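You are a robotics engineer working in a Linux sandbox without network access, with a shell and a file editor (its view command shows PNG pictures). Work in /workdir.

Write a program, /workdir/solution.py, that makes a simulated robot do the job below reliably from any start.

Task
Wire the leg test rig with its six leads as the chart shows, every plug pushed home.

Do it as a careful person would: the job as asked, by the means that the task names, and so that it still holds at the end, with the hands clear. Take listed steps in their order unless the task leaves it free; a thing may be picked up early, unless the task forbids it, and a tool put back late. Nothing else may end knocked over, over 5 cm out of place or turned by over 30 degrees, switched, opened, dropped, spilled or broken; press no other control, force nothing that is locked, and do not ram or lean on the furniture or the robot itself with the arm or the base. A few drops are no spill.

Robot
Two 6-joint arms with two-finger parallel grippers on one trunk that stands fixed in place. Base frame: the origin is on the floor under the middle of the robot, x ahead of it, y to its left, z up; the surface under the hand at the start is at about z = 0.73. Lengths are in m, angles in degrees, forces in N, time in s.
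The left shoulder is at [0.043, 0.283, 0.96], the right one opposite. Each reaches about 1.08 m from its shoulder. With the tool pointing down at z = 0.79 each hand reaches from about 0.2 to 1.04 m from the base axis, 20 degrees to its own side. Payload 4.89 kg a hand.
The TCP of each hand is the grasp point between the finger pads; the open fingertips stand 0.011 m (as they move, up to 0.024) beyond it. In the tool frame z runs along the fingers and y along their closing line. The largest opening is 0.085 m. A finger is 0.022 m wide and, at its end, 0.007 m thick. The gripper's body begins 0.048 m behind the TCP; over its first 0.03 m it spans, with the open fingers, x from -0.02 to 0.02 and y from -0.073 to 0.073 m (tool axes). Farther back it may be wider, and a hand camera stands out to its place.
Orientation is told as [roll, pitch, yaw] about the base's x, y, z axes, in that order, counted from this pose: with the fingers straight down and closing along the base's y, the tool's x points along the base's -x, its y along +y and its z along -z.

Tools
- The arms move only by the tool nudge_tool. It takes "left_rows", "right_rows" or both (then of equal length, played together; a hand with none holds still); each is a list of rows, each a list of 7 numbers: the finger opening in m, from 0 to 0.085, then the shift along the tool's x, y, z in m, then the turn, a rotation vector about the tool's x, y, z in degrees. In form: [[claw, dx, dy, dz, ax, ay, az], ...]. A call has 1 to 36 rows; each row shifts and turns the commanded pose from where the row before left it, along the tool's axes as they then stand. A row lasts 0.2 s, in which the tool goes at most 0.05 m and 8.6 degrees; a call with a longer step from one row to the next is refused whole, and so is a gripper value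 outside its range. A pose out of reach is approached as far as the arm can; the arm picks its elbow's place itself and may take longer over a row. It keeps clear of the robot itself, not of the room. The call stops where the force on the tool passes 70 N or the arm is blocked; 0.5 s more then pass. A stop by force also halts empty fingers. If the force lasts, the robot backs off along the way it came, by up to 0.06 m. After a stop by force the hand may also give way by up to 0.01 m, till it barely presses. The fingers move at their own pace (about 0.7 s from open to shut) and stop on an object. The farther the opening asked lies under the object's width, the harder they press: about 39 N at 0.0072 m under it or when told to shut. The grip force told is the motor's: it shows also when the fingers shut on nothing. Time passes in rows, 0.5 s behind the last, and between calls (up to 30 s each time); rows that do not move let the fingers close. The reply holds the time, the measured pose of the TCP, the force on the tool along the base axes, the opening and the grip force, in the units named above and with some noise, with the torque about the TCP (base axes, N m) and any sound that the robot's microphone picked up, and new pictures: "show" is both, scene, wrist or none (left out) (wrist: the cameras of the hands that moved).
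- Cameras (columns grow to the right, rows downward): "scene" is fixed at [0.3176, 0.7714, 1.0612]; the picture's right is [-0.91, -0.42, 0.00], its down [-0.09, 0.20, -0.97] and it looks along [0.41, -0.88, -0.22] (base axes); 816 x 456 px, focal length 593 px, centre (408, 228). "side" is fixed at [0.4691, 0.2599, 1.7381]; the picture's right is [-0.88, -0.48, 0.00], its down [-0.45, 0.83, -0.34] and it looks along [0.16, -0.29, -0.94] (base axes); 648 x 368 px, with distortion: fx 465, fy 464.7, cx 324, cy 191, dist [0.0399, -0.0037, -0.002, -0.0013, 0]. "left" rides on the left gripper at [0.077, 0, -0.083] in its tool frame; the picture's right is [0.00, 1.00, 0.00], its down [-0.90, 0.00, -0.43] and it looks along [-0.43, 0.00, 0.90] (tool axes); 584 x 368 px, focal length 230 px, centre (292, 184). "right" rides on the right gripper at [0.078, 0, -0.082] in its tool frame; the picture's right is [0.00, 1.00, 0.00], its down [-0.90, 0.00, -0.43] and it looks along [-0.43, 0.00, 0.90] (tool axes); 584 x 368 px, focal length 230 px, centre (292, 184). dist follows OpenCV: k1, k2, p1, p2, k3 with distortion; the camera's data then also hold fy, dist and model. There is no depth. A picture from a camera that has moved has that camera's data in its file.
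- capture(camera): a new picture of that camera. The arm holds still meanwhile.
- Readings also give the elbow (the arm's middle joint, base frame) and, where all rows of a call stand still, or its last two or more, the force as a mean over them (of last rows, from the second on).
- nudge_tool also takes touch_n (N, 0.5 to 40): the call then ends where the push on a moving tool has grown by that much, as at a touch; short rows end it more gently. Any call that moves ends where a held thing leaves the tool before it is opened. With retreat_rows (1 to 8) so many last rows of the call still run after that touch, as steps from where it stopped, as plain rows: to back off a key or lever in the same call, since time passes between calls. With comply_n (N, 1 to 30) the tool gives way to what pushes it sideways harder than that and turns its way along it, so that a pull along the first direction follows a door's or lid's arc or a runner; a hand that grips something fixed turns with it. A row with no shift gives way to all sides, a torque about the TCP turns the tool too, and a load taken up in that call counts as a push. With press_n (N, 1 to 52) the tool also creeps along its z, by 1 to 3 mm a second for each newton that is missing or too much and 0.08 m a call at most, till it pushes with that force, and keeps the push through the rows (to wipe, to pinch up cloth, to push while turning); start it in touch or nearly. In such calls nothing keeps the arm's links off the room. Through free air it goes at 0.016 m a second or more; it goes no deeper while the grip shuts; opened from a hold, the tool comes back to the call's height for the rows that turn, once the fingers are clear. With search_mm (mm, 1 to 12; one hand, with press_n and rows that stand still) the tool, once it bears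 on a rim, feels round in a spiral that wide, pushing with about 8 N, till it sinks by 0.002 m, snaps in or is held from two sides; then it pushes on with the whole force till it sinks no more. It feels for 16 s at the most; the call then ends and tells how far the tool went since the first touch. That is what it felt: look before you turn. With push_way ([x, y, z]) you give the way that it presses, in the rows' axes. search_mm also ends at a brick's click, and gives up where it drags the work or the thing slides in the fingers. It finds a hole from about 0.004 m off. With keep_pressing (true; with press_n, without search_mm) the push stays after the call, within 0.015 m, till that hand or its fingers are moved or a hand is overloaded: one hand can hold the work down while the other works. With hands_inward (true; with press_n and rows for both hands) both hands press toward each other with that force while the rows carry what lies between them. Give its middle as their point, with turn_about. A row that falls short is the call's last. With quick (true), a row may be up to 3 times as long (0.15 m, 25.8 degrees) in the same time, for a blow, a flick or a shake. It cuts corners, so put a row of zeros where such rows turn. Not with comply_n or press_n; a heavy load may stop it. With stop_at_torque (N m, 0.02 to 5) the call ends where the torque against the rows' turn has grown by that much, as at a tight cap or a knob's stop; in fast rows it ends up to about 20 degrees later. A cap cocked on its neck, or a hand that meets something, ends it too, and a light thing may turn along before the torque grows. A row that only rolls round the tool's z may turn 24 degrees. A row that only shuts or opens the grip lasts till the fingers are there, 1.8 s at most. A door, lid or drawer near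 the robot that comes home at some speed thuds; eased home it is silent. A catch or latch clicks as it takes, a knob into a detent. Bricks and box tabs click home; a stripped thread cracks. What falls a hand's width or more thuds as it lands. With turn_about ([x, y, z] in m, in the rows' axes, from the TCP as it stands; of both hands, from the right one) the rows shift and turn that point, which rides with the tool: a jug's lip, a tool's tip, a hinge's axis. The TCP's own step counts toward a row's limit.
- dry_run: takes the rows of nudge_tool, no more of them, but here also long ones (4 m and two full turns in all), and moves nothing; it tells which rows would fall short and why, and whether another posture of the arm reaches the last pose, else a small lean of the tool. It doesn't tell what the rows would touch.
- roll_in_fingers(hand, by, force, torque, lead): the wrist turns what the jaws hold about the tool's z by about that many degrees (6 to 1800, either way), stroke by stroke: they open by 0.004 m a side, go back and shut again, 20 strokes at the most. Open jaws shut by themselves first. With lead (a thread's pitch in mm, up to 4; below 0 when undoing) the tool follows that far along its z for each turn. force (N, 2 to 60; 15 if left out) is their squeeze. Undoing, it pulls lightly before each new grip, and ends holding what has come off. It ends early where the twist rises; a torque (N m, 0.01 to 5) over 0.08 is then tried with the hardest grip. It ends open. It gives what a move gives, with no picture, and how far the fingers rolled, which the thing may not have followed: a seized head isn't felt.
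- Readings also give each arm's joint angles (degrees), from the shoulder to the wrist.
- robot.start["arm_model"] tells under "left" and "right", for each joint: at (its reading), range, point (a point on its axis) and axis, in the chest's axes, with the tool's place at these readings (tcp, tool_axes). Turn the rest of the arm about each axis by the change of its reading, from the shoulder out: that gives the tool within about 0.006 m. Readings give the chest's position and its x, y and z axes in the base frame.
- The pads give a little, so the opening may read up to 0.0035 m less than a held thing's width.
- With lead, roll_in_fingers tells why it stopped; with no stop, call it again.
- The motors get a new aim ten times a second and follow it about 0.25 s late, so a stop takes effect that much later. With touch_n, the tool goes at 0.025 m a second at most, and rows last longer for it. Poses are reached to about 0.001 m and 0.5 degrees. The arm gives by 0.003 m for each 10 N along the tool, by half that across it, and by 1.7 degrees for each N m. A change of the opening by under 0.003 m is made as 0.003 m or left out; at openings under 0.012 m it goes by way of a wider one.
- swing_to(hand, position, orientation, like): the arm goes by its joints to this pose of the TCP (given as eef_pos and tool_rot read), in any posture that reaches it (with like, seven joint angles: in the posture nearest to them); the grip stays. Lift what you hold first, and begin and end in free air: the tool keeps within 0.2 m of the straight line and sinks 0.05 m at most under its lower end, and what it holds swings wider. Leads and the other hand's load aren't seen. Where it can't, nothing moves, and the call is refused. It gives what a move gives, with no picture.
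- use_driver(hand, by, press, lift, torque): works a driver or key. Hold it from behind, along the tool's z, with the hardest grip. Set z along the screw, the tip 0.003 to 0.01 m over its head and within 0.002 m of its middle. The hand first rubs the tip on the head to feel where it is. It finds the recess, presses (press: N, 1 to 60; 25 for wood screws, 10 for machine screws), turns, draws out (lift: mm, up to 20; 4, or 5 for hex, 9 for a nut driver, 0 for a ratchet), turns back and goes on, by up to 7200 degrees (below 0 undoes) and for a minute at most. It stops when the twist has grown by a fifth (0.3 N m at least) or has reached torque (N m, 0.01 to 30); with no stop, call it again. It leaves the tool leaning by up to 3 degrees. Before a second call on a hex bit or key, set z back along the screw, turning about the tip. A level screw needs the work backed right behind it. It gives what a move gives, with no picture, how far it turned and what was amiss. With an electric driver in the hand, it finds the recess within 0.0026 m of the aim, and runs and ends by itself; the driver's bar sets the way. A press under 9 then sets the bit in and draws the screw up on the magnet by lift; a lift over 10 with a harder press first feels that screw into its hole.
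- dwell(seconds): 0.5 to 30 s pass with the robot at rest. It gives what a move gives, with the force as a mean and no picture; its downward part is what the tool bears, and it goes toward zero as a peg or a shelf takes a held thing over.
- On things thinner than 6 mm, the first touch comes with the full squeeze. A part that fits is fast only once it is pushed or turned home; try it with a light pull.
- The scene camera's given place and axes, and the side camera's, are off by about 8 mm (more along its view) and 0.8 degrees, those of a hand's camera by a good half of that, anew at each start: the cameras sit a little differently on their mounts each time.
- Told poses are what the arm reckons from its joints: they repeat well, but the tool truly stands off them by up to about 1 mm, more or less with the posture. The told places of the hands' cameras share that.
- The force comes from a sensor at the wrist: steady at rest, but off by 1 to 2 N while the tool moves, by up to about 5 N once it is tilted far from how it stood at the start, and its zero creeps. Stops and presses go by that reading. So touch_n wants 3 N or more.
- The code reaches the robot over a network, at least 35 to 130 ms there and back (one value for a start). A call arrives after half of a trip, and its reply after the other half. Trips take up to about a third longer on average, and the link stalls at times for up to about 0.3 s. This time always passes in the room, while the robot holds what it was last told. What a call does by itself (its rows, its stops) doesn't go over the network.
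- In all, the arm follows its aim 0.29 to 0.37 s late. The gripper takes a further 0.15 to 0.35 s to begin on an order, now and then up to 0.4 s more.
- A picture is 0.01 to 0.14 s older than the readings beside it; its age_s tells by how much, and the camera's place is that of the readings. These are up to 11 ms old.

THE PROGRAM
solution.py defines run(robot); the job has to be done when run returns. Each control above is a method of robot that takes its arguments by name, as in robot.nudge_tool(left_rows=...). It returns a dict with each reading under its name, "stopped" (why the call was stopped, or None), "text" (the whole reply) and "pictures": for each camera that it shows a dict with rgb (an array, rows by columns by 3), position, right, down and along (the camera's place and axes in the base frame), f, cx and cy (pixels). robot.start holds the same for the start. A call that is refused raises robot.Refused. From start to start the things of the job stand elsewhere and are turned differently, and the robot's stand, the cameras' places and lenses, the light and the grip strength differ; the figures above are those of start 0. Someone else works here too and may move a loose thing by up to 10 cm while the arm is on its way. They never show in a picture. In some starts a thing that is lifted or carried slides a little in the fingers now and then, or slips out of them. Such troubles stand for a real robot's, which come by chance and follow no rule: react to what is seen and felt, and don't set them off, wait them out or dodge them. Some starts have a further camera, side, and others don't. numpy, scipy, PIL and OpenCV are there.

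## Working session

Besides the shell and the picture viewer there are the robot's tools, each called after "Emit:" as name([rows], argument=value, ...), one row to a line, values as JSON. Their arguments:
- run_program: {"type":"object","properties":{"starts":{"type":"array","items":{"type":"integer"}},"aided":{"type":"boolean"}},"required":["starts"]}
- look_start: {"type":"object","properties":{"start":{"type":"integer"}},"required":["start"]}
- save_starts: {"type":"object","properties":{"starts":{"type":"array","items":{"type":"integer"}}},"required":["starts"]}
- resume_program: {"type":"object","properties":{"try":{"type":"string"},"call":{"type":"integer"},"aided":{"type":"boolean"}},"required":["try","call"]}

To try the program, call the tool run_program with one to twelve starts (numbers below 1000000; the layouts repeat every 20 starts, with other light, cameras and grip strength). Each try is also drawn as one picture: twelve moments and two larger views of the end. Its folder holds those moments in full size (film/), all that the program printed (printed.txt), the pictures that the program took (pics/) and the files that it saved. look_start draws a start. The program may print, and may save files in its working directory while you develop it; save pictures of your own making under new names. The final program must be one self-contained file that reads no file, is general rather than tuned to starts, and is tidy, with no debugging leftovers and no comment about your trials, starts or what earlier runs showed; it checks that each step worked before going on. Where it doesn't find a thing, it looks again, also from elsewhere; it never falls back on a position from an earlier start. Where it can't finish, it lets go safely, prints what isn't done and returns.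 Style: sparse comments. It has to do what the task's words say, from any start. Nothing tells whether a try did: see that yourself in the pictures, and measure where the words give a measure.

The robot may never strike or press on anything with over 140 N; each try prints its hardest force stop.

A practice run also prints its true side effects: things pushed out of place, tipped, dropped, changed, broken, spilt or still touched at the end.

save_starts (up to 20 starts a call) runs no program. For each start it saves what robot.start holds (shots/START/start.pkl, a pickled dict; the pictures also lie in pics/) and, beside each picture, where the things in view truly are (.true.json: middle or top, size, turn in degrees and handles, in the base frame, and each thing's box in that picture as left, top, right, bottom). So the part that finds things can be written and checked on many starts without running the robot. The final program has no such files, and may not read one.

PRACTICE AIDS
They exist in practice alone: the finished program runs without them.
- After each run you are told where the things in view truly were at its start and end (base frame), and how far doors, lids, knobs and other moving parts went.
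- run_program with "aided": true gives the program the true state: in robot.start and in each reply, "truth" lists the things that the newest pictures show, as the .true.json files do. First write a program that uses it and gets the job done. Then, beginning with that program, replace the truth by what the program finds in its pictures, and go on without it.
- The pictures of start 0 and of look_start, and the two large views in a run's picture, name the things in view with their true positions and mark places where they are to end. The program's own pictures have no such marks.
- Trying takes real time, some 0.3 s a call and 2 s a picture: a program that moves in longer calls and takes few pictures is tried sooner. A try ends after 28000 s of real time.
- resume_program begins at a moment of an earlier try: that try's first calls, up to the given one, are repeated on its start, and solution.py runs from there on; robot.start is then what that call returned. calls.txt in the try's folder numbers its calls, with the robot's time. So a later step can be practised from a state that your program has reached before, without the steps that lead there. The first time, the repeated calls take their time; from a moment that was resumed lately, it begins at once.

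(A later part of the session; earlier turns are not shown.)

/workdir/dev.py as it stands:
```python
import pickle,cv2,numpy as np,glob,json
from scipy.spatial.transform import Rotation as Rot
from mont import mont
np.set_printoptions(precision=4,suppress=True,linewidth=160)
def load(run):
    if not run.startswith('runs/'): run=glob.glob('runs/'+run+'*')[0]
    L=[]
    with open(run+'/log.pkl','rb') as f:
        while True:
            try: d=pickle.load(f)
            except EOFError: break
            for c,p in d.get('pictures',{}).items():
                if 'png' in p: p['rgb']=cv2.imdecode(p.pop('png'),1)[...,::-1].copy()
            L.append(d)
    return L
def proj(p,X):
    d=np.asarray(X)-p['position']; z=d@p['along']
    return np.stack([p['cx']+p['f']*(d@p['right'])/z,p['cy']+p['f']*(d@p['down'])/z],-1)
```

Emit:
run_program(starts=[89,90,91,92,93,94,95,96,97,98,99,100])

```text
start 89: the program ran to its end; ended at 693 s after 270 calls; force stops 0; side effects: none; picture: runs/017_start89/film.png
truly, at the start (base frame, m): power lead middle [0.574, 0.295, 0.733]; power plug middle [0.673, 0.339, 0.736], turned -95.0 degrees; power plug middle [0.664, 0.235, 0.736], turned -95.0 degrees; sensor lead middle [0.493, 0.14, 0.734]; sensor plug middle [0.582, 0.203, 0.736], turned -78.0 degrees; sensor plug middle [0.596, 0.112, 0.737], turned -80.0 degrees; sensor lead middle [0.576, 0.093, 0.733]; sensor plug middle [0.67, 0.145, 0.736], turned -86.0 degrees; sensor plug middle [0.676, 0.055, 0.736], turned -86.0 degrees; bus lead middle [0.594, 0.002, 0.733]; bus plug middle [0.679, 0.014, 0.736], turned -101.0 degrees; bus plug middle [0.668, -0.041, 0.736], turned -100.0 degrees; bus lead middle [0.521, -0.103, 0.733]; bus plug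 middle [0.604, -0.084, 0.736], turned -96.0 degrees; bus plug middle [0.598, -0.14, 0.736], turned -96.0 degrees; bus lead middle [0.582, -0.183, 0.733]
truly, at the end (base frame, m): power lead middle [0.664, 0.297, 0.756]; power plug middle [0.746, 0.4, 0.772], turned -90.0 degrees; power plug middle [0.746, 0.195, 0.772], turned -91.0 degrees; sensor lead middle [0.66, 0.238, 0.76]; sensor plug middle [0.748, 0.33, 0.772], turned -90.0 degrees; sensor plug middle [0.748, 0.145, 0.772], turned -90.0 degrees; sensor lead middle [0.659, 0.18, 0.757]; sensor plug middle [0.748, 0.265, 0.772], turned -90.0 degrees; sensor plug middle [0.748, 0.095, 0.772], turned -90.0 degrees; bus lead middle [0.668, 0.01, 0.764]; bus plug middle [0.748, 0.045, 0.772], turned -90.0 degrees; bus plug middle [0.748, -0.025, 0.772], turned -90.0 degrees; bus lead middle [0.668, -0.107, 0.764]; bus plug middle [0.748, -0.075, 0.772], turned -90.0 degrees; bus plug middle [0.748, -0.14, 0.772], turned -90.0 degrees; bus lead middle [0.669, -0.227, 0.764]

start 90: the program ran to its end; ended at 716 s after 279 calls; force stops 0; side effects: none; picture: runs/017_start90/film.png
truly, at the start (base frame, m): power lead middle [0.663, 0.359, 0.733]; power plug middle [0.771, 0.352, 0.736], turned -122.0 degrees; power plug middle [0.717, 0.264, 0.736], turned -122.0 degrees; sensor lead middle [0.573, 0.153, 0.734]; sensor plug middle [0.676, 0.182, 0.736], turned -99.0 degrees; sensor plug middle [0.662, 0.093, 0.737], turned -99.0 degrees; sensor lead middle [0.65, 0.097, 0.733]; sensor plug middle [0.755, 0.117, 0.736], turned -105.0 degrees; sensor plug middle [0.732, 0.03, 0.736], turned -105.0 degrees; bus lead middle [0.69, -0.083, 0.733]; bus plug middle [0.775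, -0.08, 0.736], turned -107.0 degrees; bus plug middle [0.759, -0.134, 0.736], turned -107.0 degrees; bus lead middle [0.57, -0.226, 0.733]; bus plug middle [0.637, -0.173, 0.736], turned -71.0 degrees; bus plug middle [0.655, -0.226, 0.736], turned -71.0 degrees; bus lead middle [0.621, -0.319, 0.733]
truly, at the end (base frame, m): power lead middle [0.713, 0.197, 0.759]; power plug middle [0.796, 0.3, 0.772], turned -90.0 degrees; power plug middle [0.796, 0.095, 0.772], turned -90.0 degrees; sensor lead middle [0.712, 0.138, 0.756]; sensor plug middle [0.798, 0.23, 0.772], turned -90.0 degrees; sensor plug middle [0.798, 0.045, 0.772], turned -90.0 degrees; sensor lead middle [0.71, 0.08, 0.754]; sensor plug middle [0.798, 0.165, 0.772], turned -90.0 degrees; sensor plug middle [0.798, -0.005, 0.772], turned -90.0 degrees; bus lead middle [0.718, -0.089, 0.765]; bus plug middle [0.798, -0.055, 0.772], turned -90.0 degrees; bus plug middle [0.798, -0.125, 0.772], turned -90.0 degrees; bus lead middle [0.718, -0.207, 0.765]; bus plug middle [0.798, -0.175, 0.772], turned -90.0 degrees; bus plug middle [0.798, -0.24, 0.772], turned -90.0 degrees; bus lead middle [0.719, -0.327, 0.763]

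start 91: the program ran to its end; ended at 800 s after 321 calls; force stops 0; side effects: none; picture: runs/017_start91/film.png
truly, at the start (base frame, m): power lead middle [0.515, 0.329, 0.733]; power plug middle [0.615, 0.373, 0.736], turned -95.0 degrees; power plug middle [0.607, 0.269, 0.736], turned -95.0 degrees; sensor lead middle [0.507, 0.131, 0.734]; sensor plug middle [0.6, 0.185, 0.736], turned -85.0 degrees; sensor plug middle [0.608, 0.095, 0.737], turned -85.0 degrees; sensor lead middle [0.58, 0.098, 0.733]; sensor plug middle [0.678, 0.139, 0.736], turned -92.0 degrees; sensor plug middle [0.675, 0.049, 0.736], turned -92.0 degrees; bus lead middle [0.493, -0.102, 0.733]; bus plug middle [0.573, -0.073, 0.736], turned -89.0 degrees; bus plug middle [0.574, -0.129, 0.736], turned -89.0 degrees; bus lead middle [0.6, -0.189, 0.733]; bus plug middle [0.677, -0.151, 0.736], turned -83.0 degrees; bus plug middle [0.684, -0.207, 0.736], turned -83.0 degrees; bus lead middle [0.508, -0.292, 0.733]
truly, at the end (base frame, m): power lead middle [0.613, 0.197, 0.76]; power plug middle [0.696, 0.3, 0.772], turned -90.0 degrees; power plug middle [0.696, 0.095, 0.772], turned -90.0 degrees; sensor lead middle [0.611, 0.138, 0.757]; sensor plug middle [0.698, 0.23, 0.772], turned -90.0 degrees; sensor plug middle [0.698, 0.045, 0.772], turned -90.0 degrees; sensor lead middle [0.61, 0.08, 0.755]; sensor plug middle [0.698, 0.165, 0.772], turned -90.0 degrees; sensor plug middle [0.698, -0.005, 0.772], turned -90.0 degrees; bus lead middle [0.618, -0.09, 0.764]; bus plug middle [0.698, -0.055, 0.772], turned -90.0 degrees; bus plug middle [0.698, -0.125, 0.772], turned -90.0 degrees; bus lead middle [0.618, -0.207, 0.764]; bus plug middle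 [0.698, -0.175, 0.772], turned -90.0 degrees; bus plug middle [0.698, -0.24, 0.772], turned -90.0 degrees; bus lead middle [0.619, -0.327, 0.764]

start 92: the program ran to its end; ended at 738 s after 284 calls; force stops 0; side effects: none; picture: runs/017_start92/film.png
truly, at the start (base frame, m): power lead middle [0.466, 0.315, 0.733]; power plug middle [0.566, 0.358, 0.736], turned -95.0 degrees; power plug middle [0.557, 0.254, 0.736], turned -95.0 degrees; sensor lead middle [0.577, 0.178, 0.733]; sensor plug middle [0.68, 0.208, 0.736], turned -99.0 degrees; sensor plug middle [0.666, 0.119, 0.736], turned -99.0 degrees; sensor lead middle [0.495, -0.019, 0.733]; sensor plug middle [0.572, 0.055, 0.736], turned -71.0 degrees; sensor plug middle [0.601, -0.03, 0.737], turned -71.0 degrees; bus lead middle [0.598, -0.046, 0.733]; bus plug middle [0.673, -0.005, 0.736], turned -80.0 degrees; bus plug middle [0.682, -0.06, 0.736], turned -80.0 degrees; bus lead middle [0.559, -0.229, 0.733]; bus plug middle [0.628, -0.178, 0.736], turned -72.0 degrees; bus plug middle [0.645, -0.232, 0.736], turned -72.0 degrees; bus lead middle [0.53, -0.4, 0.733]
truly, at the end (base frame, m): power lead middle [0.613, 0.197, 0.759]; power plug middle [0.696, 0.3, 0.772], turned -90.0 degrees; power plug middle [0.696, 0.095, 0.772], turned -90.0 degrees; sensor lead middle [0.612, 0.138, 0.756]; sensor plug middle [0.698, 0.23, 0.772], turned -90.0 degrees; sensor plug middle [0.698, 0.045, 0.772], turned -90.0 degrees; sensor lead middle [0.609, 0.081, 0.759]; sensor plug middle [0.698, 0.165, 0.772], turned -90.0 degrees; sensor plug middle [0.698, -0.005, 0.772], turned -90.0 degrees; bus lead middle [0.618, -0.089, 0.764]; bus plug middle [0.698, -0.055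, 0.772], turned -90.0 degrees; bus plug middle [0.698, -0.125, 0.772], turned -90.0 degrees; bus lead middle [0.618, -0.207, 0.764]; bus plug middle [0.698, -0.175, 0.772], turned -90.0 degrees; bus plug middle [0.698, -0.24, 0.772], turned -90.0 degrees; bus lead middle [0.619, -0.327, 0.764]

start 93: the program ran to its end; ended at 674 s after 267 calls; force stops 0; side effects: none; picture: runs/017_start93/film.png
truly, at the start (base frame, m): power lead middle [0.547, 0.356, 0.733]; power plug middle [0.655, 0.361, 0.736], turned -116.0 degrees; power plug middle [0.61, 0.268, 0.736], turned -116.0 degrees; sensor lead middle [0.561, 0.02, 0.733]; sensor plug middle [0.638, 0.094, 0.736], turned -71.0 degrees; sensor plug middle [0.667, 0.009, 0.736], turned -71.0 degrees; sensor lead middle [0.506, -0.016, 0.734]; sensor plug middle [0.595, 0.044, 0.737], turned -80.0 degrees; sensor plug middle [0.609, -0.045, 0.736], turned -81.0 degrees; bus lead middle [0.491, -0.151, 0.733]; bus plug middle [0.554, -0.094, 0.736], turned -67.0 degrees; bus plug middle [0.576, -0.146, 0.736], turned -67.0 degrees; bus lead middle [0.574, -0.181, 0.733]; bus plug middle [0.659, -0.153, 0.736], turned -104.0 degrees; bus plug middle [0.646, -0.207, 0.736], turned -104.0 degrees; bus lead middle [0.567, -0.358, 0.733]
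truly, at the end (base frame, m): power lead middle [0.613, 0.197, 0.76]; power plug middle [0.696, 0.3, 0.772], turned -90.0 degrees; power plug middle [0.696, 0.095, 0.772], turned -90.0 degrees; sensor lead middle [0.612, 0.138, 0.756]; sensor plug middle [0.698, 0.23, 0.772], turned -90.0 degrees; sensor plug middle [0.699, 0.045, 0.772], turned -90.0 degrees; sensor lead middle [0.609, 0.08, 0.757]; sensor plug middle [0.698, 0.165, 0.772], turned -90.0 degrees; sensor plug middle [0.698, -0.005, 0.772], turned -90.0 degrees; bus lead middle [0.618, -0.089, 0.764]; bus plug middle [0.698, -0.055, 0.772], turned -90.0 degrees; bus plug middle [0.698, -0.125, 0.772], turned -90.0 degrees; bus lead middle [0.622, -0.225, 0.765]; bus plug middle [0.698, -0.175, 0.772], turned -90.0 degrees; bus plug middle [0.698, -0.24, 0.772], turned -90.0 degrees; bus lead middle [0.618, -0.327, 0.765]

start 94: the program ran to its end; ended at 919 s after 358 calls; force stops 0; side effects: none; picture: runs/017_start94/film.png
truly, at the start (base frame, m): power lead middle [0.548, 0.247, 0.733]; power plug middle [0.645, 0.296, 0.736], turned -91.0 degrees; power plug middle [0.643, 0.192, 0.736], turned -91.0 degrees; sensor lead middle [0.465, 0.058, 0.733]; sensor plug middle [0.571, 0.072, 0.736], turned -107.0 degrees; sensor plug middle [0.544, -0.014, 0.736], turned -107.0 degrees; sensor lead middle [0.553, 0.001, 0.735]; sensor plug middle [0.651, 0.038, 0.736], turned -92.0 degrees; sensor plug middle [0.648, -0.052, 0.736], turned -92.0 degrees; bus lead middle [0.464, -0.083, 0.733]; bus plug middle [0.547, -0.059, 0.736], turned -93.0 degrees; bus plug middle [0.543, -0.114, 0.737], turned -91.0 degrees; bus lead middle [0.602, -0.122, 0.733]; bus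 plug middle [0.687, -0.123, 0.736], turned -110.0 degrees; bus plug middle [0.668, -0.176, 0.736], turned -110.0 degrees; bus lead middle [0.529, -0.377, 0.733]
truly, at the end (base frame, m): power lead middle [0.613, 0.147, 0.758]; power plug middle [0.696, 0.25, 0.772], turned -90.0 degrees; power plug middle [0.696, 0.045, 0.772], turned -90.0 degrees; sensor lead middle [0.611, 0.088, 0.759]; sensor plug middle [0.698, 0.18, 0.772], turned -90.0 degrees; sensor plug middle [0.698, -0.005, 0.772], turned -90.0 degrees; sensor lead middle [0.61, 0.033, 0.756]; sensor plug middle [0.698, 0.115, 0.772], turned -90.0 degrees; sensor plug middle [0.698, -0.055, 0.772], turned -90.0 degrees; bus lead middle [0.618, -0.14, 0.764]; bus plug middle [0.698, -0.105, 0.772], turned -90.0 degrees; bus plug middle [0.698, -0.175, 0.772], turned -90.0 degrees; bus lead middle [0.62, -0.246, 0.772]; bus plug middle [0.698, -0.225, 0.772], turned -90.0 degrees; bus plug middle [0.698, -0.29, 0.772], turned -90.0 degrees; bus lead middle [0.619, -0.377, 0.764]

start 95: the program ran to its end; ended at 767 s after 292 calls; force stops 0; side effects: none; picture: runs/017_start95/film.png
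truly, at the start (base frame, m): power lead middle [0.574, 0.29, 0.733]; power plug middle [0.63, 0.384, 0.736], turned -59.0 degrees; power plug middle [0.683, 0.294, 0.736], turned -59.0 degrees; sensor lead middle [0.473, 0.142, 0.733]; sensor plug middle [0.565, 0.198, 0.736], turned -84.0 degrees; sensor plug middle [0.574, 0.108, 0.736], turned -84.0 degrees; sensor lead middle [0.56, 0.038, 0.733]; sensor plug middle [0.667, 0.039, 0.736], turned -115.0 degrees; sensor plug middle [0.63, -0.043, 0.736], turned -115.0 degrees; bus lead middle [0.482, -0.103, 0.733]; bus plug middle [0.563, -0.078, 0.736], turned -92.0 degrees; bus plug middle [0.562, -0.134, 0.736], turned -92.0 degrees; bus lead middle [0.57, -0.174, 0.733]; bus plug middle [0.653, -0.154, 0.736], turned -96.0 degrees; bus plug middle [0.647, -0.209, 0.736], turned -96.0 degrees; bus lead middle [0.604, -0.373, 0.733]
truly, at the end (base frame, m): power lead middle [0.613, 0.197, 0.757]; power plug middle [0.696, 0.3, 0.772], turned -90.0 degrees; power plug middle [0.696, 0.095, 0.772], turned -90.0 degrees; sensor lead middle [0.611, 0.138, 0.758]; sensor plug middle [0.698, 0.23, 0.772], turned -90.0 degrees; sensor plug middle [0.698, 0.045, 0.772], turned -90.0 degrees; sensor lead middle [0.609, 0.081, 0.759]; sensor plug middle [0.698, 0.165, 0.772], turned -90.0 degrees; sensor plug middle [0.698, -0.005, 0.772], turned -90.0 degrees; bus lead middle [0.618, -0.089, 0.764]; bus plug middle [0.698, -0.055, 0.772], turned -90.0 degrees; bus plug middle [0.698, -0.125, 0.772], turned -90.0 degrees; bus lead middle [0.618, -0.208, 0.764]; bus plug middle [0.698, -0.175, 0.772], turned -90.0 degrees; bus plug middle [0.698, -0.24, 0.772], turned -90.0 degrees; bus lead middle [0.619, -0.327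, 0.764]

start 96: the program ran to its end; ended at 674 s after 270 calls; force stops 0; side effects: none; picture: runs/017_start96/film.png
truly, at the start (base frame, m): power lead middle [0.44, 0.163, 0.733]; power plug middle [0.509, 0.247, 0.736], turned -68.0 degrees; power plug middle [0.548, 0.15, 0.736], turned -68.0 degrees; sensor lead middle [0.443, 0.022, 0.733]; sensor plug middle [0.52, 0.096, 0.736], turned -71.0 degrees; sensor plug middle [0.549, 0.011, 0.737], turned -71.0 degrees; sensor lead middle [0.555, 0.006, 0.733]; sensor plug middle [0.656, 0.044, 0.736], turned -94.0 degrees; sensor plug middle [0.649, -0.046, 0.736], turned -94.0 degrees; bus lead middle [0.56, -0.165, 0.733]; bus plug middle [0.616, -0.101, 0.736], turned -60.0 degrees; bus plug middle [0.644, -0.149, 0.736], turned -60.0 degrees; bus lead middle [0.54, -0.244, 0.733]; bus plug middle [0.62, -0.215, 0.736], turned -89.0 degrees; bus plug middle [0.621, -0.271, 0.736], turned -89.0 degrees; bus lead middle [0.512, -0.346, 0.733]
truly, at the end (base frame, m): power lead middle [0.615, 0.197, 0.753]; power plug middle [0.696, 0.3, 0.772], turned -90.0 degrees; power plug middle [0.696, 0.095, 0.772], turned -90.0 degrees; sensor lead middle [0.611, 0.138, 0.758]; sensor plug middle [0.698, 0.23, 0.772], turned -90.0 degrees; sensor plug middle [0.698, 0.045, 0.772], turned -90.0 degrees; sensor lead middle [0.611, 0.081, 0.752]; sensor plug middle [0.698, 0.165, 0.772], turned -90.0 degrees; sensor plug middle [0.698, -0.005, 0.772], turned -90.0 degrees; bus lead middle [0.618, -0.09, 0.764]; bus plug middle [0.698, -0.055, 0.772], turned -90.0 degrees; bus plug middle [0.698, -0.125, 0.772], turned -90.0 degrees; bus lead middle [0.618, -0.207, 0.765]; bus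 plug middle [0.698, -0.175, 0.772], turned -90.0 degrees; bus plug middle [0.698, -0.24, 0.772], turned -90.0 degrees; bus lead middle [0.618, -0.327, 0.764]

start 97: the program ran to its end; ended at 710 s after 285 calls; force stops 0; side effects: none; picture: runs/017_start97/film.png
truly, at the start (base frame, m): power lead middle [0.565, 0.345, 0.733]; power plug middle [0.659, 0.399, 0.736], turned -89.0 degrees; power plug middle [0.662, 0.295, 0.736], turned -89.0 degrees; sensor lead middle [0.455, 0.008, 0.733]; sensor plug middle [0.512, 0.099, 0.736], turned -57.0 degrees; sensor plug middle [0.561, 0.023, 0.736], turned -57.0 degrees; sensor lead middle [0.579, 0.09, 0.733]; sensor plug middle [0.682, 0.105, 0.736], turned -106.0 degrees; sensor plug middle [0.658, 0.018, 0.736], turned -106.0 degrees; bus lead middle [0.537, -0.102, 0.733]; bus plug middle [0.613, -0.063, 0.736], turned -81.0 degrees; bus plug middle [0.621, -0.118, 0.736], turned -81.0 degrees; bus lead middle [0.565, -0.213, 0.733]; bus plug middle [0.65, -0.21, 0.736], turned -106.0 degrees; bus plug middle [0.635, -0.263, 0.736], turned -106.0 degrees; bus lead middle [0.586, -0.39, 0.733]
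truly, at the end (base frame, m): power lead middle [0.613, 0.197, 0.758]; power plug middle [0.696, 0.3, 0.772], turned -89.0 degrees; power plug middle [0.696, 0.095, 0.772], turned -90.0 degrees; sensor lead middle [0.611, 0.137, 0.759]; sensor plug middle [0.698, 0.23, 0.772], turned -90.0 degrees; sensor plug middle [0.698, 0.045, 0.772], turned -90.0 degrees; sensor lead middle [0.61, 0.082, 0.755]; sensor plug middle [0.698, 0.165, 0.772], turned -90.0 degrees; sensor plug middle [0.698, -0.005, 0.772], turned -90.0 degrees; bus lead middle [0.618, -0.09, 0.765]; bus plug middle [0.698, -0.055, 0.772], turned -90.0 degrees; bus plug middle [0.698, -0.125, 0.772], turned -90.0 degrees; bus lead middle [0.618, -0.207, 0.765]; bus plug middle [0.698, -0.175, 0.772], turned -90.0 degrees; bus plug middle [0.698, -0.24, 0.772], turned -90.0 degrees; bus lead middle [0.618, -0.327, 0.764]

start 98: the program ran to its end; ended at 720 s after 285 calls; force stops 0; side effects: none; picture: runs/017_start98/film.png
truly, at the start (base frame, m): power lead middle [0.579, 0.256, 0.733]; power plug middle [0.682, 0.29, 0.736], turned -101.0 degrees; power plug middle [0.663, 0.187, 0.736], turned -101.0 degrees; sensor lead middle [0.581, 0.049, 0.733]; sensor plug middle [0.66, 0.127, 0.736], turned -66.0 degrees; sensor plug middle [0.682, 0.045, 0.736], turned -66.0 degrees; sensor lead middle [0.594, -0.057, 0.733]; sensor plug middle [0.675, -0.008, 0.736], turned -90.0 degrees; sensor plug middle [0.707, -0.091, 0.736], turned -87.0 degrees; bus lead middle [0.546, -0.125, 0.733]; bus plug middle [0.631, -0.121, 0.736], turned -105.0 degrees; bus plug middle [0.615, -0.174, 0.736], turned -106.0 degrees; bus lead middle [0.608, -0.233, 0.733]; bus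 plug middle [0.693, -0.228, 0.736], turned -106.0 degrees; bus plug middle [0.678, -0.282, 0.736], turned -106.0 degrees; bus lead middle [0.597, -0.402, 0.733]
truly, at the end (base frame, m): power lead middle [0.663, 0.147, 0.759]; power plug middle [0.746, 0.25, 0.772], turned -90.0 degrees; power plug middle [0.746, 0.045, 0.772], turned -90.0 degrees; sensor lead middle [0.662, 0.088, 0.756]; sensor plug middle [0.748, 0.18, 0.772], turned -90.0 degrees; sensor plug middle [0.748, -0.005, 0.772], turned -90.0 degrees; sensor lead middle [0.659, 0.031, 0.759]; sensor plug middle [0.748, 0.115, 0.772], turned -90.0 degrees; sensor plug middle [0.749, -0.055, 0.772], turned -90.0 degrees; bus lead middle [0.668, -0.139, 0.764]; bus plug middle [0.748, -0.105, 0.772], turned -90.0 degrees; bus plug middle [0.748, -0.175, 0.772], turned -90.0 degrees; bus lead middle [0.668, -0.257, 0.765]; bus plug middle [0.748, -0.225, 0.772], turned -90.0 degrees; bus plug middle [0.748, -0.29, 0.772], turned -90.0 degrees; bus lead middle [0.668, -0.377, 0.764]

start 99: the program ran to its end; ended at 1975 s after 756 calls; force stops 0; side effects: none; picture: runs/017_start99/film.png
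truly, at the start (base frame, m): power lead middle [0.726, 0.338, 0.733]; power plug middle [0.824, 0.385, 0.736], turned -92.0 degrees; power plug middle [0.82, 0.282, 0.736], turned -92.0 degrees; sensor lead middle [0.637, 0.102, 0.733]; sensor plug middle [0.739, 0.137, 0.736], turned -96.0 degrees; sensor plug middle [0.729, 0.047, 0.736], turned -96.0 degrees; sensor lead middle [0.737, 0.083, 0.735]; sensor plug middle [0.834, 0.138, 0.736], turned -92.0 degrees; sensor plug middle [0.831, 0.048, 0.736], turned -92.0 degrees; bus lead middle [0.651, -0.039, 0.733]; bus plug middle [0.736, -0.049, 0.736], turned -116.0 degrees; bus plug middle [0.711, -0.1, 0.737], turned -116.0 degrees; bus lead middle [0.707, -0.112, 0.733]; bus plug middle [0.79, -0.131, 0.736], turned -122.0 degrees; bus plug middle [0.76, -0.179, 0.736], turned -122.0 degrees; bus lead middle [0.648, -0.282, 0.733]
truly, at the end (base frame, m): power lead middle [0.763, 0.247, 0.758]; power plug middle [0.846, 0.35, 0.772], turned -90.0 degrees; power plug middle [0.846, 0.145, 0.772], turned -90.0 degrees; sensor lead middle [0.761, 0.188, 0.759]; sensor plug middle [0.848, 0.28, 0.772], turned -90.0 degrees; sensor plug middle [0.848, 0.095, 0.772], turned -90.0 degrees; sensor lead middle [0.76, 0.122, 0.756]; sensor plug middle [0.848, 0.215, 0.772], turned -90.0 degrees; sensor plug middle [0.848, 0.045, 0.772], turned -90.0 degrees; bus lead middle [0.774, -0.03, 0.752]; bus plug middle [0.848, -0.005, 0.772], turned -90.0 degrees; bus plug middle [0.848, -0.075, 0.772], turned -90.0 degrees; bus lead middle [0.768, -0.157, 0.763]; bus plug middle [0.848, -0.125, 0.772], turned -90.0 degrees; bus plug middle [0.848, -0.19, 0.772], turned -90.0 degrees; bus lead middle [0.768, -0.277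, 0.765]

start 100: the program ran to its end; ended at 912 s after 342 calls; force stops 0; side effects: none; picture: runs/017_start100/film.png
truly, at the start (base frame, m): power lead middle [0.664, 0.24, 0.733]; power plug middle [0.724, 0.331, 0.736], turned -62.0 degrees; power plug middle [0.773, 0.239, 0.736], turned -62.0 degrees; sensor lead middle [0.575, 0.101, 0.733]; sensor plug middle [0.682, 0.104, 0.736], turned -113.0 degrees; sensor plug middle [0.647, 0.022, 0.737], turned -113.0 degrees; sensor lead middle [0.685, 0.018, 0.733]; sensor plug middle [0.785, 0.067, 0.736], turned -93.0 degrees; sensor plug middle [0.781, -0.023, 0.736], turned -93.0 degrees; bus lead middle [0.585, -0.13, 0.733]; bus plug middle [0.652, -0.078, 0.736], turned -71.0 degrees; bus plug middle [0.67, -0.131, 0.736], turned -71.0 degrees; bus lead middle [0.688, -0.156, 0.733]; bus plug middle [0.775, -0.143, 0.736], turned -122.0 degrees; bus plug middle [0.746, -0.19, 0.736], turned -122.0 degrees; bus lead middle [0.641, -0.337, 0.733]
truly, at the end (base frame, m): power lead middle [0.714, 0.197, 0.756]; power plug middle [0.796, 0.3, 0.772], turned -90.0 degrees; power plug middle [0.796, 0.095, 0.772], turned -90.0 degrees; sensor lead middle [0.711, 0.139, 0.757]; sensor plug middle [0.798, 0.23, 0.772], turned -90.0 degrees; sensor plug middle [0.798, 0.045, 0.772], turned -90.0 degrees; sensor lead middle [0.709, 0.075, 0.758]; sensor plug middle [0.798, 0.165, 0.772], turned -90.0 degrees; sensor plug middle [0.798, -0.005, 0.772], turned -90.0 degrees; bus lead middle [0.719, -0.089, 0.764]; bus plug middle [0.798, -0.054, 0.772], turned -90.0 degrees; bus plug middle [0.798, -0.124, 0.772], turned -90.0 degrees; bus lead middle [0.729, -0.235, 0.765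]; bus plug middle [0.798, -0.175, 0.772], turned -90.0 degrees; bus plug middle [0.798, -0.24, 0.772], turned -90.0 degrees; bus lead middle [0.719, -0.327, 0.764]
```

```bash
cd /workdir && python3 summ.py 017 110 | grep -v "push1 True \[ \?[56]\." | grep -v "tow gap" | awk '/== /{show=($2 ~ /start(91|94|100)$/); print; next} show || /WEDGED|UNSURE|MEND|HEARD/' | head -90
```

```text
== runs/017_start89 moves 12 seated 12 depth -0.4 1.7 clicks 12 stage2+ 0 slides 1
== runs/017_start90 moves 13 seated 12 depth -0.1 1.1 clicks 12 stage2+ 0 slides 2
== runs/017_start91 moves 15 seated 12 depth -1.0 1.0 clicks 12 stage2+ 6 slides 1
    202 502 MEND green 5 False [-10. -0.002 0.016 0.0015 0. ] 0.0
    215 531 click 0
    263 652 MEND yellow 6 False [-10. -0.002 0.016 0.0015 0. ] 0.0
    271 674 held 0.42 [1.3 0.1 0. ]
    276 681 click 0
    302 747 MEND yellow 11 False [-10. -0.002 0.016 0.0015 0. ] 0.0
    310 769 held 0.36 [ 1.9 -0.1 0. ]
    315 776 click 0
== runs/017_start92 moves 13 seated 12 depth -0.4 0.5 clicks 12 stage2+ 0 slides 1
== runs/017_start93 moves 12 seated 12 depth 0.2 0.7 clicks 12 stage2+ 1 slides 0
== runs/017_start94 moves 18 seated 12 depth -0.6 1.4 clicks 12 stage2+ 6 slides 2
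    120 309 MOVE blue [-0.117 -0.145 0.007] 40 -> 1 [-10. -0.002 0.016 0.0015 0. ] 12.7 ['B1:13.8', 'Y10:0.7', 'Y
    120 309 TOW? 12.7 1.3 (array([-0.201, -0.242, 0.026]), array([-0.203, -0.272, 0.032]))
    124 318 towed False 0.0028 [0.5 0.3 0.2]
    132 346 MOVE blue [-0.137 -0.16 0.006] 54 -> 1 [-20. -0.002 0.016 0.0015 0.15 ] 6.9 ['B1:7.4', 'Y6:0.6', 'Y10
    132 346 TOW? 6.9 1.5 (array([-0.203, -0.271, 0.026]), array([-0.202, -0.301, 0.032]))
    136 355 towed False 0.0032 [ 0.7 -0.1 0.3]
    197 515 push1 True [ 7.1 -0.5 0.1] [-1.6 0.2 -0.1]
    206 533 MEND yellow 11 False [-10. -0.002 0.016 0.0015 0. ] 0.0
    219 564 click 0
    246 643 MOVE yellow [-0.032 -0.451 0.007] 57 -> 9 [-30. -0.007 0.009 0.0015 1. ] 9.7 ['Y9:10.0', 'Y6:1.2']
    246 643 TOW? 9.7 2.5 (array([-0.129, -0.495, 0.026]), array([-0.099, -0.427, 0.032]))
    250 653 towed False 0.0023 [-0.9 -1.1 -0.2]
    257 668 MEND yellow 8 False [-10. -0.002 0.016 0.0015 0. ] 0.0
    270 699 click 0
    339 868 MEND yellow 7 False [-10. -0.002 0.016 0.0015 0. ] 0.0
    352 897 click 0
== runs/017_start95 moves 13 seated 12 depth -0.2 0.7 clicks 12 stage2+ 1 slides 2
== runs/017_start96 moves 12 seated 12 depth -0.3 0.3 clicks 12 stage2+ 1 slides 0
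== runs/017_start97 moves 13 seated 12 depth -0.3 1.1 clicks 12 stage2+ 2 slides 1
    55 136 MEND yellow 7 False [-10. -0.002 0.016 0.0015 0. ] 0.0
== runs/017_start98 moves 13 seated 12 depth -0.3 1.1 clicks 12 stage2+ 0 slides 2
== runs/017_start99 moves 43 seated 12 depth -0.3 0.9 clicks 12 stage2+ 5 slides 1
    316 849 MEND blue 4 False [-10. -0.002 0.016 0.0015 0. ] 0.0
    407 1075 WEDGED 0.018000000000000002 0.0172 [0.3 0.1 1.1]
== runs/017_start100 moves 18 seated 12 depth 0.1 1.1 clicks 12 stage2+ 0 slides 3
    56 154 MOVE green [-0.027 -0.233 0.007] -2 -> None [-10. -0.002 0.016 0.0015 0. ] 0.0 ['R0:1.0', 'B4:2.2', 'G
    137 368 MOVE blue [-0.098 -0.167 0.006] 27 -> 1 [-10. -0.002 0.016 0.0015 0. ] 6.3 ['B1:7.5', 'Y9:0.9', 'G2:1
    137 368 TOW? 6.3 2.8 (array([-0.192, -0.267, 0.026]), array([-0.173, -0.29 , 0.032]))
    139 373 down True [-0.4 0.2 2.9] [-0.3 0.6 2. ]
    141 376 towed False 0.0023 [-0.7 1. 0.4]
    149 404 MOVE blue [-0.108 -0.166 0.006] 41 -> 1 [-30. -0.007 0.016 0.0015 0.8 ] 2.8 ['B1:4.0', 'G2:1.0', 'Y9:
    149 404 TOW? 2.8 3.6 (array([-0.187, -0.282, 0.026]), array([-0.168, -0.305, 0.032]))
    151 409 down True [-1.1 0. 3. ] [-0.3 0.9 2.3]
    159 436 MOVE blue [-0.108 -0.166 0.006] 41 -> 1 [-30. -0.007 0.016 0.0015 0.8 ] 3.3 ['B1:4.5', 'G2:1.0', 'Y9:
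    159 436 TOW? 3.3 4.8 (array([-0.187, -0.283, 0.026]), array([-0.168, -0.306, 0.032]))
    161 441 down True [-1.2 0.3 2.9] [-0.9 0.9 3. ]
    169 468 MOVE blue [-0.108 -0.166 0.006] 41 -> 1 [-30. -0.007 0.016 0.0015 0.8 ] 3.2 ['B1:4.3', 'G2:1.0', 'Y9:
    169 468 TOW? 3.2 4.6 (array([-0.193, -0.277, 0.027]), array([-0.189, -0.306, 0.033]))
    173 478 towed False 0.0027 [ 0.6 -0.1 0.1]
    245 668 MOVE yellow [-0.142 -0.411 0.006] -1 -> 6 [-10. -0.002 0.016 0.005 0.4 ] 6.7 ['Y6:8.0', 'G2:1.8']
    245 668 TOW? 6.7 1.3 (array([-0.265, -0.436, 0.026]), array([-0.263, -0.466, 0.032]))
    249 678 towed False 0.0023 [-0.5 0.3 -0.3]
```

```bash
cd /workdir && python3 summ.py 017_start99 100 | grep -v "tow gap" | cut -c4-105 | head -120
```

```text
runs/017_start99 moves 43 seated 12 depth -0.3 0.9 clicks 12 stage2+ 5 slides 1
 14 48 MOVE blue [-0.123 -0.213 0.006] -6 -> None [-10. -0.002 0.016 0.005 0.4 ] 0.4 ['G2:0.4', 'R0:
 43 117 push1 True [5.4 0.1 0.5] [-0.6 -0.5 0. ]
 138 365 MOVE blue [-0.123 -0.256 0.007] -60 -> 4 [ 0. -0.002 0.009 0.005 1. ] 6.5 ['B4:9.1', 'Y6:1.
 138 365 TOW? 6.5 1.4 (array([-0.162, -0.185, 0.026]), array([-0.216, -0.1 , 0.032]))
 142 376 towed False 0.0028 [ 0.7 -1. 0.1]
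 193 521 hover 0.5 [-0.2 0.1 0. ]
 199 529 gap 0.0172 [-0.1 -0.6 -0.3]
 199 529 held 0.39 [ 3. -0.1 0. ]
 231 619 hover 0.45 [ 1.8 -0.4 -1.7]
 241 641 push1 True [12.1 -0.7 0.4] [-1.1 -0.7 -0.2]
 244 645 push1 True [12.1 0.2 -0.4] [-1.2 0.1 -0.3]
 247 649 push1 True [ 9.4 -0.2 0.4] [-1.7 -0.6 0.2]
 248 652 push2 True None [ 9. -0.7 -0.3] [-2.1 0.1 1.8]
 251 656 click 0
 264 691 gap 0.0176 [0.3 0. 1.1]
 264 691 held 0.41 [-1.1 1. 0. ]
 275 731 hover 0.28 [0.6 0.3 0. ]
 281 739 gap 0.0176 [ 0.2 -0.5 2.7]
 281 739 held 0.36 [-0.5 -0.2 -0. ]
 292 774 hover 0.2 [ 0.9 -0. 0. ]
 298 798 MOVE yellow [-0.166 -0.426 0.009] -25 -> 7 [-10. -0.002 0.016 0.0015 0. ] 2.7 ['Y7:3.2', 'Y
 298 798 TOW? 2.7 0.6 (array([-0.195, -0.392, 0.026]), array([-0.189, -0.362, 0.032]))
 302 808 towed False 0.0024 [ 0.3 -0.6 -0.4]
 311 837 hover 0.2 [ 0. -0.4 -0. ]
 316 849 MEND blue 4 False [-10. -0.002 0.016 0.0015 0. ] 0.0
 329 879 click 0
 336 904 hover 0.34 [0.1 0.5 0.1]
 342 912 gap 0.0172 [0.3 0.8 0.3]
 342 912 held 0.41 [ 0.1 0.3 -0. ]
 359 954 gap 0.0176 [-0.2 -0.4 2.7]
 359 954 held 0.41 [-0.8 0. -0. ]
 370 987 hover 0.44 [0.4 0.1 0. ]
 376 995 gap 0.0172 [ 0.6 1. -0.3]
 387 1029 hover 0.37 [0.2 0.4 0.1]
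 393 1037 gap 0.0172 [-0.6 0.5 3. ]
 404 1071 hover 0.31 [0.6 0.2 0.1]
 407 1075 WEDGED 0.018000000000000002 0.0172 [0.3 0.1 1.1]
 415 1100 MOVE yellow [-0.174 -0.41 0.009] -28 -> 7 [-10. -0.002 0.016 0.0015 0. ] 2.7 ['Y7:3.2', 'Y
 415 1100 TOW? 2.7 1.2 (array([-0.198, -0.372, 0.026]), array([-0.184, -0.345, 0.032]))
 419 1108 towed False 0.0032 [-0.3 -0.5 -0.4]
 434 1144 gap 0.0172 [ 0.2 -0.2 4. ]
 434 1144 held 0.4 [-0.8 0.2 -0. ]
 445 1180 hover 0.25 [ 0.4 -0.1 0. ]
 451 1189 gap 0.0172 [-0.6 0.1 0.3]
 462 1225 hover 0.25 [0.4 0.3 0. ]
 468 1233 gap 0.0172 [0.1 0.2 0.1]
 478 1266 MOVE yellow [-0.175 -0.417 0.009] -23 -> 7 [-10. -0.002 0.016 0.0015 0. ] 2.7 ['Y7:3.2', '
 478 1266 TOW? 2.7 0.8 (array([-0.201, -0.38 , 0.026]), array([-0.185, -0.355, 0.032]))
 482 1274 towed False 0.0032 [-1.5 -0.2 -0.7]
 490 1300 MOVE yellow [-0.165 -0.397 0.009] -19 -> 7 [-10. -0.002 0.016 0.0015 0. ] 3.9 ['Y7:4.5', '
 490 1300 TOW? 3.9 1.7 (array([-0.189, -0.355, 0.026]), array([-0.176, -0.327, 0.032]))
 494 1309 towed False 0.0028 [-0.7 0.3 -0.2]
 513 1361 push1 True [9.8 0.4 0.2] [-1.1 -0.1 0.3]
 516 1365 push1 True [12.1 -0.3 -0.2] [-1.7 -0.5 -0.8]
 519 1369 push1 True [ 9.8 -0.8 0.3] [-2.7 0.1 -0.7]
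 522 1373 push1 True [12.3 0.5 -0.9] [-1.8 0.4 -0.2]
 525 1377 push1 True [10.8 0.1 -1.4] [-1.3 -0.3 1.3]
 557 1463 MOVE yellow [-0.175 -0.416 0.009] -28 -> 7 [-10. -0.002 0.016 0.0015 0. ] 2.7 ['Y7:3.2', '
 557 1463 TOW? 2.7 1.5 (array([-0.178, -0.342, 0.026]), array([-0.16 , -0.318, 0.032]))
 561 1471 towed False 0.0024 [-0.1 -0. 0.2]
 569 1494 MOVE yellow [-0.17 -0.399 0.009] -29 -> 7 [-10. -0.002 0.016 0.0015 0. ] 2.7 ['Y7:3.2', 'Y
 569 1494 TOW? 2.7 2.2 (array([-0.178, -0.334, 0.026]), array([-0.161, -0.309, 0.032]))
 573 1503 towed False 0.0032 [-0.5 0.1 -0.8]
 582 1529 hover 0.5 [-0. -0.4 -0.1]
 588 1537 gap 0.0172 [-0.6 -0.1 -0.3]
 599 1571 hover 0.23 [ 0.5 -0.1 0. ]
 606 1594 hover 0.25 [ 0.3 -0.5 -0. ]
 612 1603 gap 0.0176 [-0.3 0.6 0.8]
 622 1634 MOVE yellow [-0.174 -0.428 0.009] -29 -> 7 [-10. -0.002 0.016 0.0015 0. ] 2.7 ['Y7:3.2', '
 622 1634 TOW? 2.7 0.9 (array([-0.189, -0.371, 0.026]), array([-0.175, -0.345, 0.032]))
 626 1643 towed False 0.0028 [ 0. -0.2 -0.8]
 634 1667 MOVE yellow [-0.17 -0.406 0.009] -29 -> 7 [-10. -0.002 0.016 0.0015 0. ] 7.9 ['Y7:8.4', 'Y
 634 1667 TOW? 7.9 2.8 (array([-0.189, -0.359, 0.026]), array([-0.176, -0.331, 0.032]))
 638 1676 towed False 0.0028 [ 0.1 0.2 -0.2]
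 657 1724 push1 True [11.8 0.5 -0.8] [-0.8 -0.2 2.9]
 660 1728 push1 True [13.7 -0.8 0.9] [-1.4 -0. -0.2]
 663 1732 push1 True [11.5 -0.4 -0.4] [-2.7 0.3 0.2]
 666 1736 push1 True [11.1 0.7 1.2] [-1.3 0.8 -0.1]
 669 1740 push1 True [12.1 0. -2.5] [-0.7 -0.1 0.9]
 680 1776 MOVE yellow [-0.184 -0.415 0.009] -32 -> 7 [-10. -0.002 0.016 0.0015 0. ] 2.7 ['Y7:3.3', '
 680 1776 TOW? 2.7 2.1 (array([-0.21 , -0.384, 0.026]), array([-0.196, -0.358, 0.032]))
 684 1785 towed False 0.0028 [-0.6 0.5 -0.5]
 693 1813 hover 0.46 [ 1.4 -1.4 -2.2]
 703 1837 push1 True [ 8.8 0.4 -0.1] [-1.6 -0. 0.3]
```

```bash
cd /workdir && cat pv.py | head -30; awk '$1>=150 && $1<=300' runs/017_start99/out.txt | sed 's/the force on the tool changed.*got/touch/; s/  */ /g' | cut -c1-125 | grep -v "ready\|hooked 0.0\|scene"; python3 pv.py 017_start99 199r 201r 241r 264r
```

```text
from dev import *
import sys
L=load(sys.argv[1]); ims=[]
for a in sys.argv[2:]:
    n=int(a[:-1]); s={'l':'left','r':'right'}[a[-1]]
    while s not in L[n]['pictures']: n+=1
    im=L[n]['pictures'][s]['rgb'][::-1,::-1,::-1].copy(); cv2.putText(im,str(n),(5,20),0,0.6,(255,255,255),2); ims.append(im)
mont(ims,'v/a.png',min(3,len(ims)) if len(ims)!=4 else 2)
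 150 403 MOVE blue [-0.175 -0.173 0.006] -69 -> 4 [-10. -0.002 0.016 0.0015 0. ] 0.6 ['B4:1.2', 'Y6:1.4', 'Y8:1.2', 'Y10:1.1'
 151 406 hover 0.81 [0.1 0. 0.3]
 153 410 down False [0.4 0.2 0.7] [ 0. -0.6 0.6]
 157 415 gap 0.0128 [-0.1 -0.8 0.6]
 157 415 held 0.71 [ 0.4 0.6 -0. ]
 158 426 carry None 0.0132 [ 0.2 -0.5 0. ]
 159 427 slid 0.82 0.8 [ 0.1 -0.5 -0.4] y -1.03 -1.13
 159 427 socket 0.98 [ 0. -0.05 0.26]
 161 431 push1 False [ 5.2 -0. -0.2] [-4.4 -1.4 0.1]
 162 433 push2 False snap [-0.4 0.2 -0. ] [-8.1 -0.4 1.2]
 165 436 click 1
 171 463 MOVE yellow [-0.126 -0.399 0.006] -26 -> 6 [-10. -0.002 0.016 0.0015 0. ] 0.1 ['Y6:1.4', 'Y8:1.2', 'Y10:1.1']
 172 465 hover 0.78 [0. 0.1 0.2]
 174 468 down False [0.5 0.2 0.1] [-0.5 -0.3 0.3]
 178 474 gap 0.016 [-0.3 -0.4 0.2]
 178 474 held 0.62 [ 0.2 -0.1 0. ]
 179 482 carry None 0.016 [-0.3 -0.5 0. ]
 180 483 slid 0.68 0.6 [ 0.4 0.2 -0.5] y 0.14 0.0
 180 483 socket 0.98 [0. 0.04 0.1 ]
 182 487 push1 False [5.5 0.2 0.1] [-8.4 -2.2 -0.1]
 183 489 push2 False snap [-0.2 0.4 0. ] [-11.7 -3.2 1. ]
 186 493 click 1
 192 518 MOVE yellow [-0.138 -0.452 0.009] -64 -> 7 [-10. -0.002 0.016 0.0015 0. ] 0.5 ['Y7:1.0', 'Y10:1.1', 'Y8:1.2']
 193 521 hover 0.5 [-0.2 0.1 0. ]
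 195 524 down False [0.2 0.1 0.2] [ 0.1 -0.4 -0.1]
 199 529 gap 0.0172 [-0.1 -0.6 -0.3]
 199 529 held 0.39 [ 3. -0.1 0. ]
 200 538 carry None 0.0172 [ 0.6 -0.4 0.1]
 209 567 MOVE yellow [-0.072 -0.48 0.006] -33 -> 8 [-10. -0.002 0.016 0.0015 0. ] 0.1 ['Y8:0.8', 'Y7:1.1', 'Y10:1.1']
 210 569 hover 0.75 [0.2 0.1 0. ]
 212 572 down False [ 0.5 -0.5 0.1] [-0.6 -1. 0.1]
 216 577 gap 0.016 [-0.4 -0.9 0.2]
 216 577 held 0.68 [ 0.7 -0.3 0. ]
 217 583 carry None 0.016 [-0.3 -0.1 0. ]
 218 584 slid 0.72 0.5 [ 0.3 0.6 -0.5] y 0.37 0.0
 218 584 socket 0.9 [0. 0.07 0.29]
 220 588 push1 False [5.1 0.4 0.5] [-8. -1.1 -0.6]
 221 590 push2 False snap [-0.5 0.3 0.2] [-10.4 -1.8 -0.6]
 224 594 click 1
 230 617 MOVE yellow [-0.17 -0.411 0.008] -4 -> 7 [-10. -0.002 0.016 0.0015 0. ] 0.0 ['Y7:0.5', 'Y9:0.7', 'Y10:1.1']
 231 619 hover 0.45 [ 1.8 -0.4 -1.7]
 233 623 down False [0.1 0.3 0.2] [-0.3 -0.8 0.3]
 237 627 gap 0.0164 [-0.1 -1. 0.4]
 237 627 held 0.71 [-0.6 -0.1 -0. ]
 238 637 carry None 0.0164 [-0.4 0.4 -0.1]
 239 638 slid 0.68 0.2 [ 0.4 0.6 -0.4] y 0.54 0.0
 239 638 socket 0.91 [0. 0.08 0.13]
 241 641 push1 True [12.1 -0.7 0.4] [-1.1 -0.7 -0.2]
 244 645 push1 True [12.1 0.2 -0.4] [-1.2 0.1 -0.3]
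 247 649 push1 True [ 9.4 -0.2 0.4] [-1.7 -0.6 0.2]
 248 652 push2 True None [ 9. -0.7 -0.3] [-2.1 0.1 1.8]
 251 656 click 0
 257 679 MOVE yellow [-0.055 -0.428 0.009] 49 -> 7 [-10. -0.002 0.016 0.005 0.4 ] 0.7 ['Y7:0.9', 'Y9:0.7', 'Y10:1.1']
 258 682 hover 0.75 [0.4 0.6 0. ]
 260 685 down False [ 0.1 -0.6 -0.2] [0.5 0. 0.8]
 264 691 gap 0.0176 [0.3 0. 1.1]
 264 691 held 0.41 [-1.1 1. 0. ]
 265 700 carry None 0.0176 [ 0.7 -1.3 0.4]
 274 729 MOVE yellow [-0.167 -0.427 0.009] -27 -> 7 [-10. -0.002 0.016 0.0015 0. ] 0.1 ['Y7:0.6', 'Y9:0.7', 'Y10:1.1']
 275 731 hover 0.28 [0.6 0.3 0. ]
 277 734 down False [-0.3 0.5 0.5] [ 0.3 -0.5 -0.4]
 281 739 gap 0.0176 [ 0.2 -0.5 2.7]
 281 739 held 0.36 [-0.5 -0.2 -0. ]
 282 745 carry None 0.0176 [ 0.1 -0.3 0.6]
 291 773 MOVE yellow [-0.167 -0.426 0.009] -25 -> 7 [-10. -0.002 0.016 0.0015 0. ] 1.4 ['Y7:1.9', 'Y9:0.7', 'Y10:1.1']
 292 774 hover 0.2 [ 0.9 -0. 0. ]
 298 798 MOVE yellow [-0.166 -0.426 0.009] -25 -> 7 [-10. -0.002 0.016 0.0015 0. ] 2.7 ['Y7:3.2', 'Y9:0.7', 'Y10:1.1']
 298 798 TOW? 2.7 0.6 (array([-0.195, -0.392, 0.026]), array([-0.189, -0.362, 0.032]))
 300 804 down False [ 0.6 0.3 -0.1] [ 0.2 -0.8 -0.5]
```

```bash
cd /workdir && python3 pv.py 017_start99 172r 180r 193r 199r 231r 275r
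```

```text
(no output)
```

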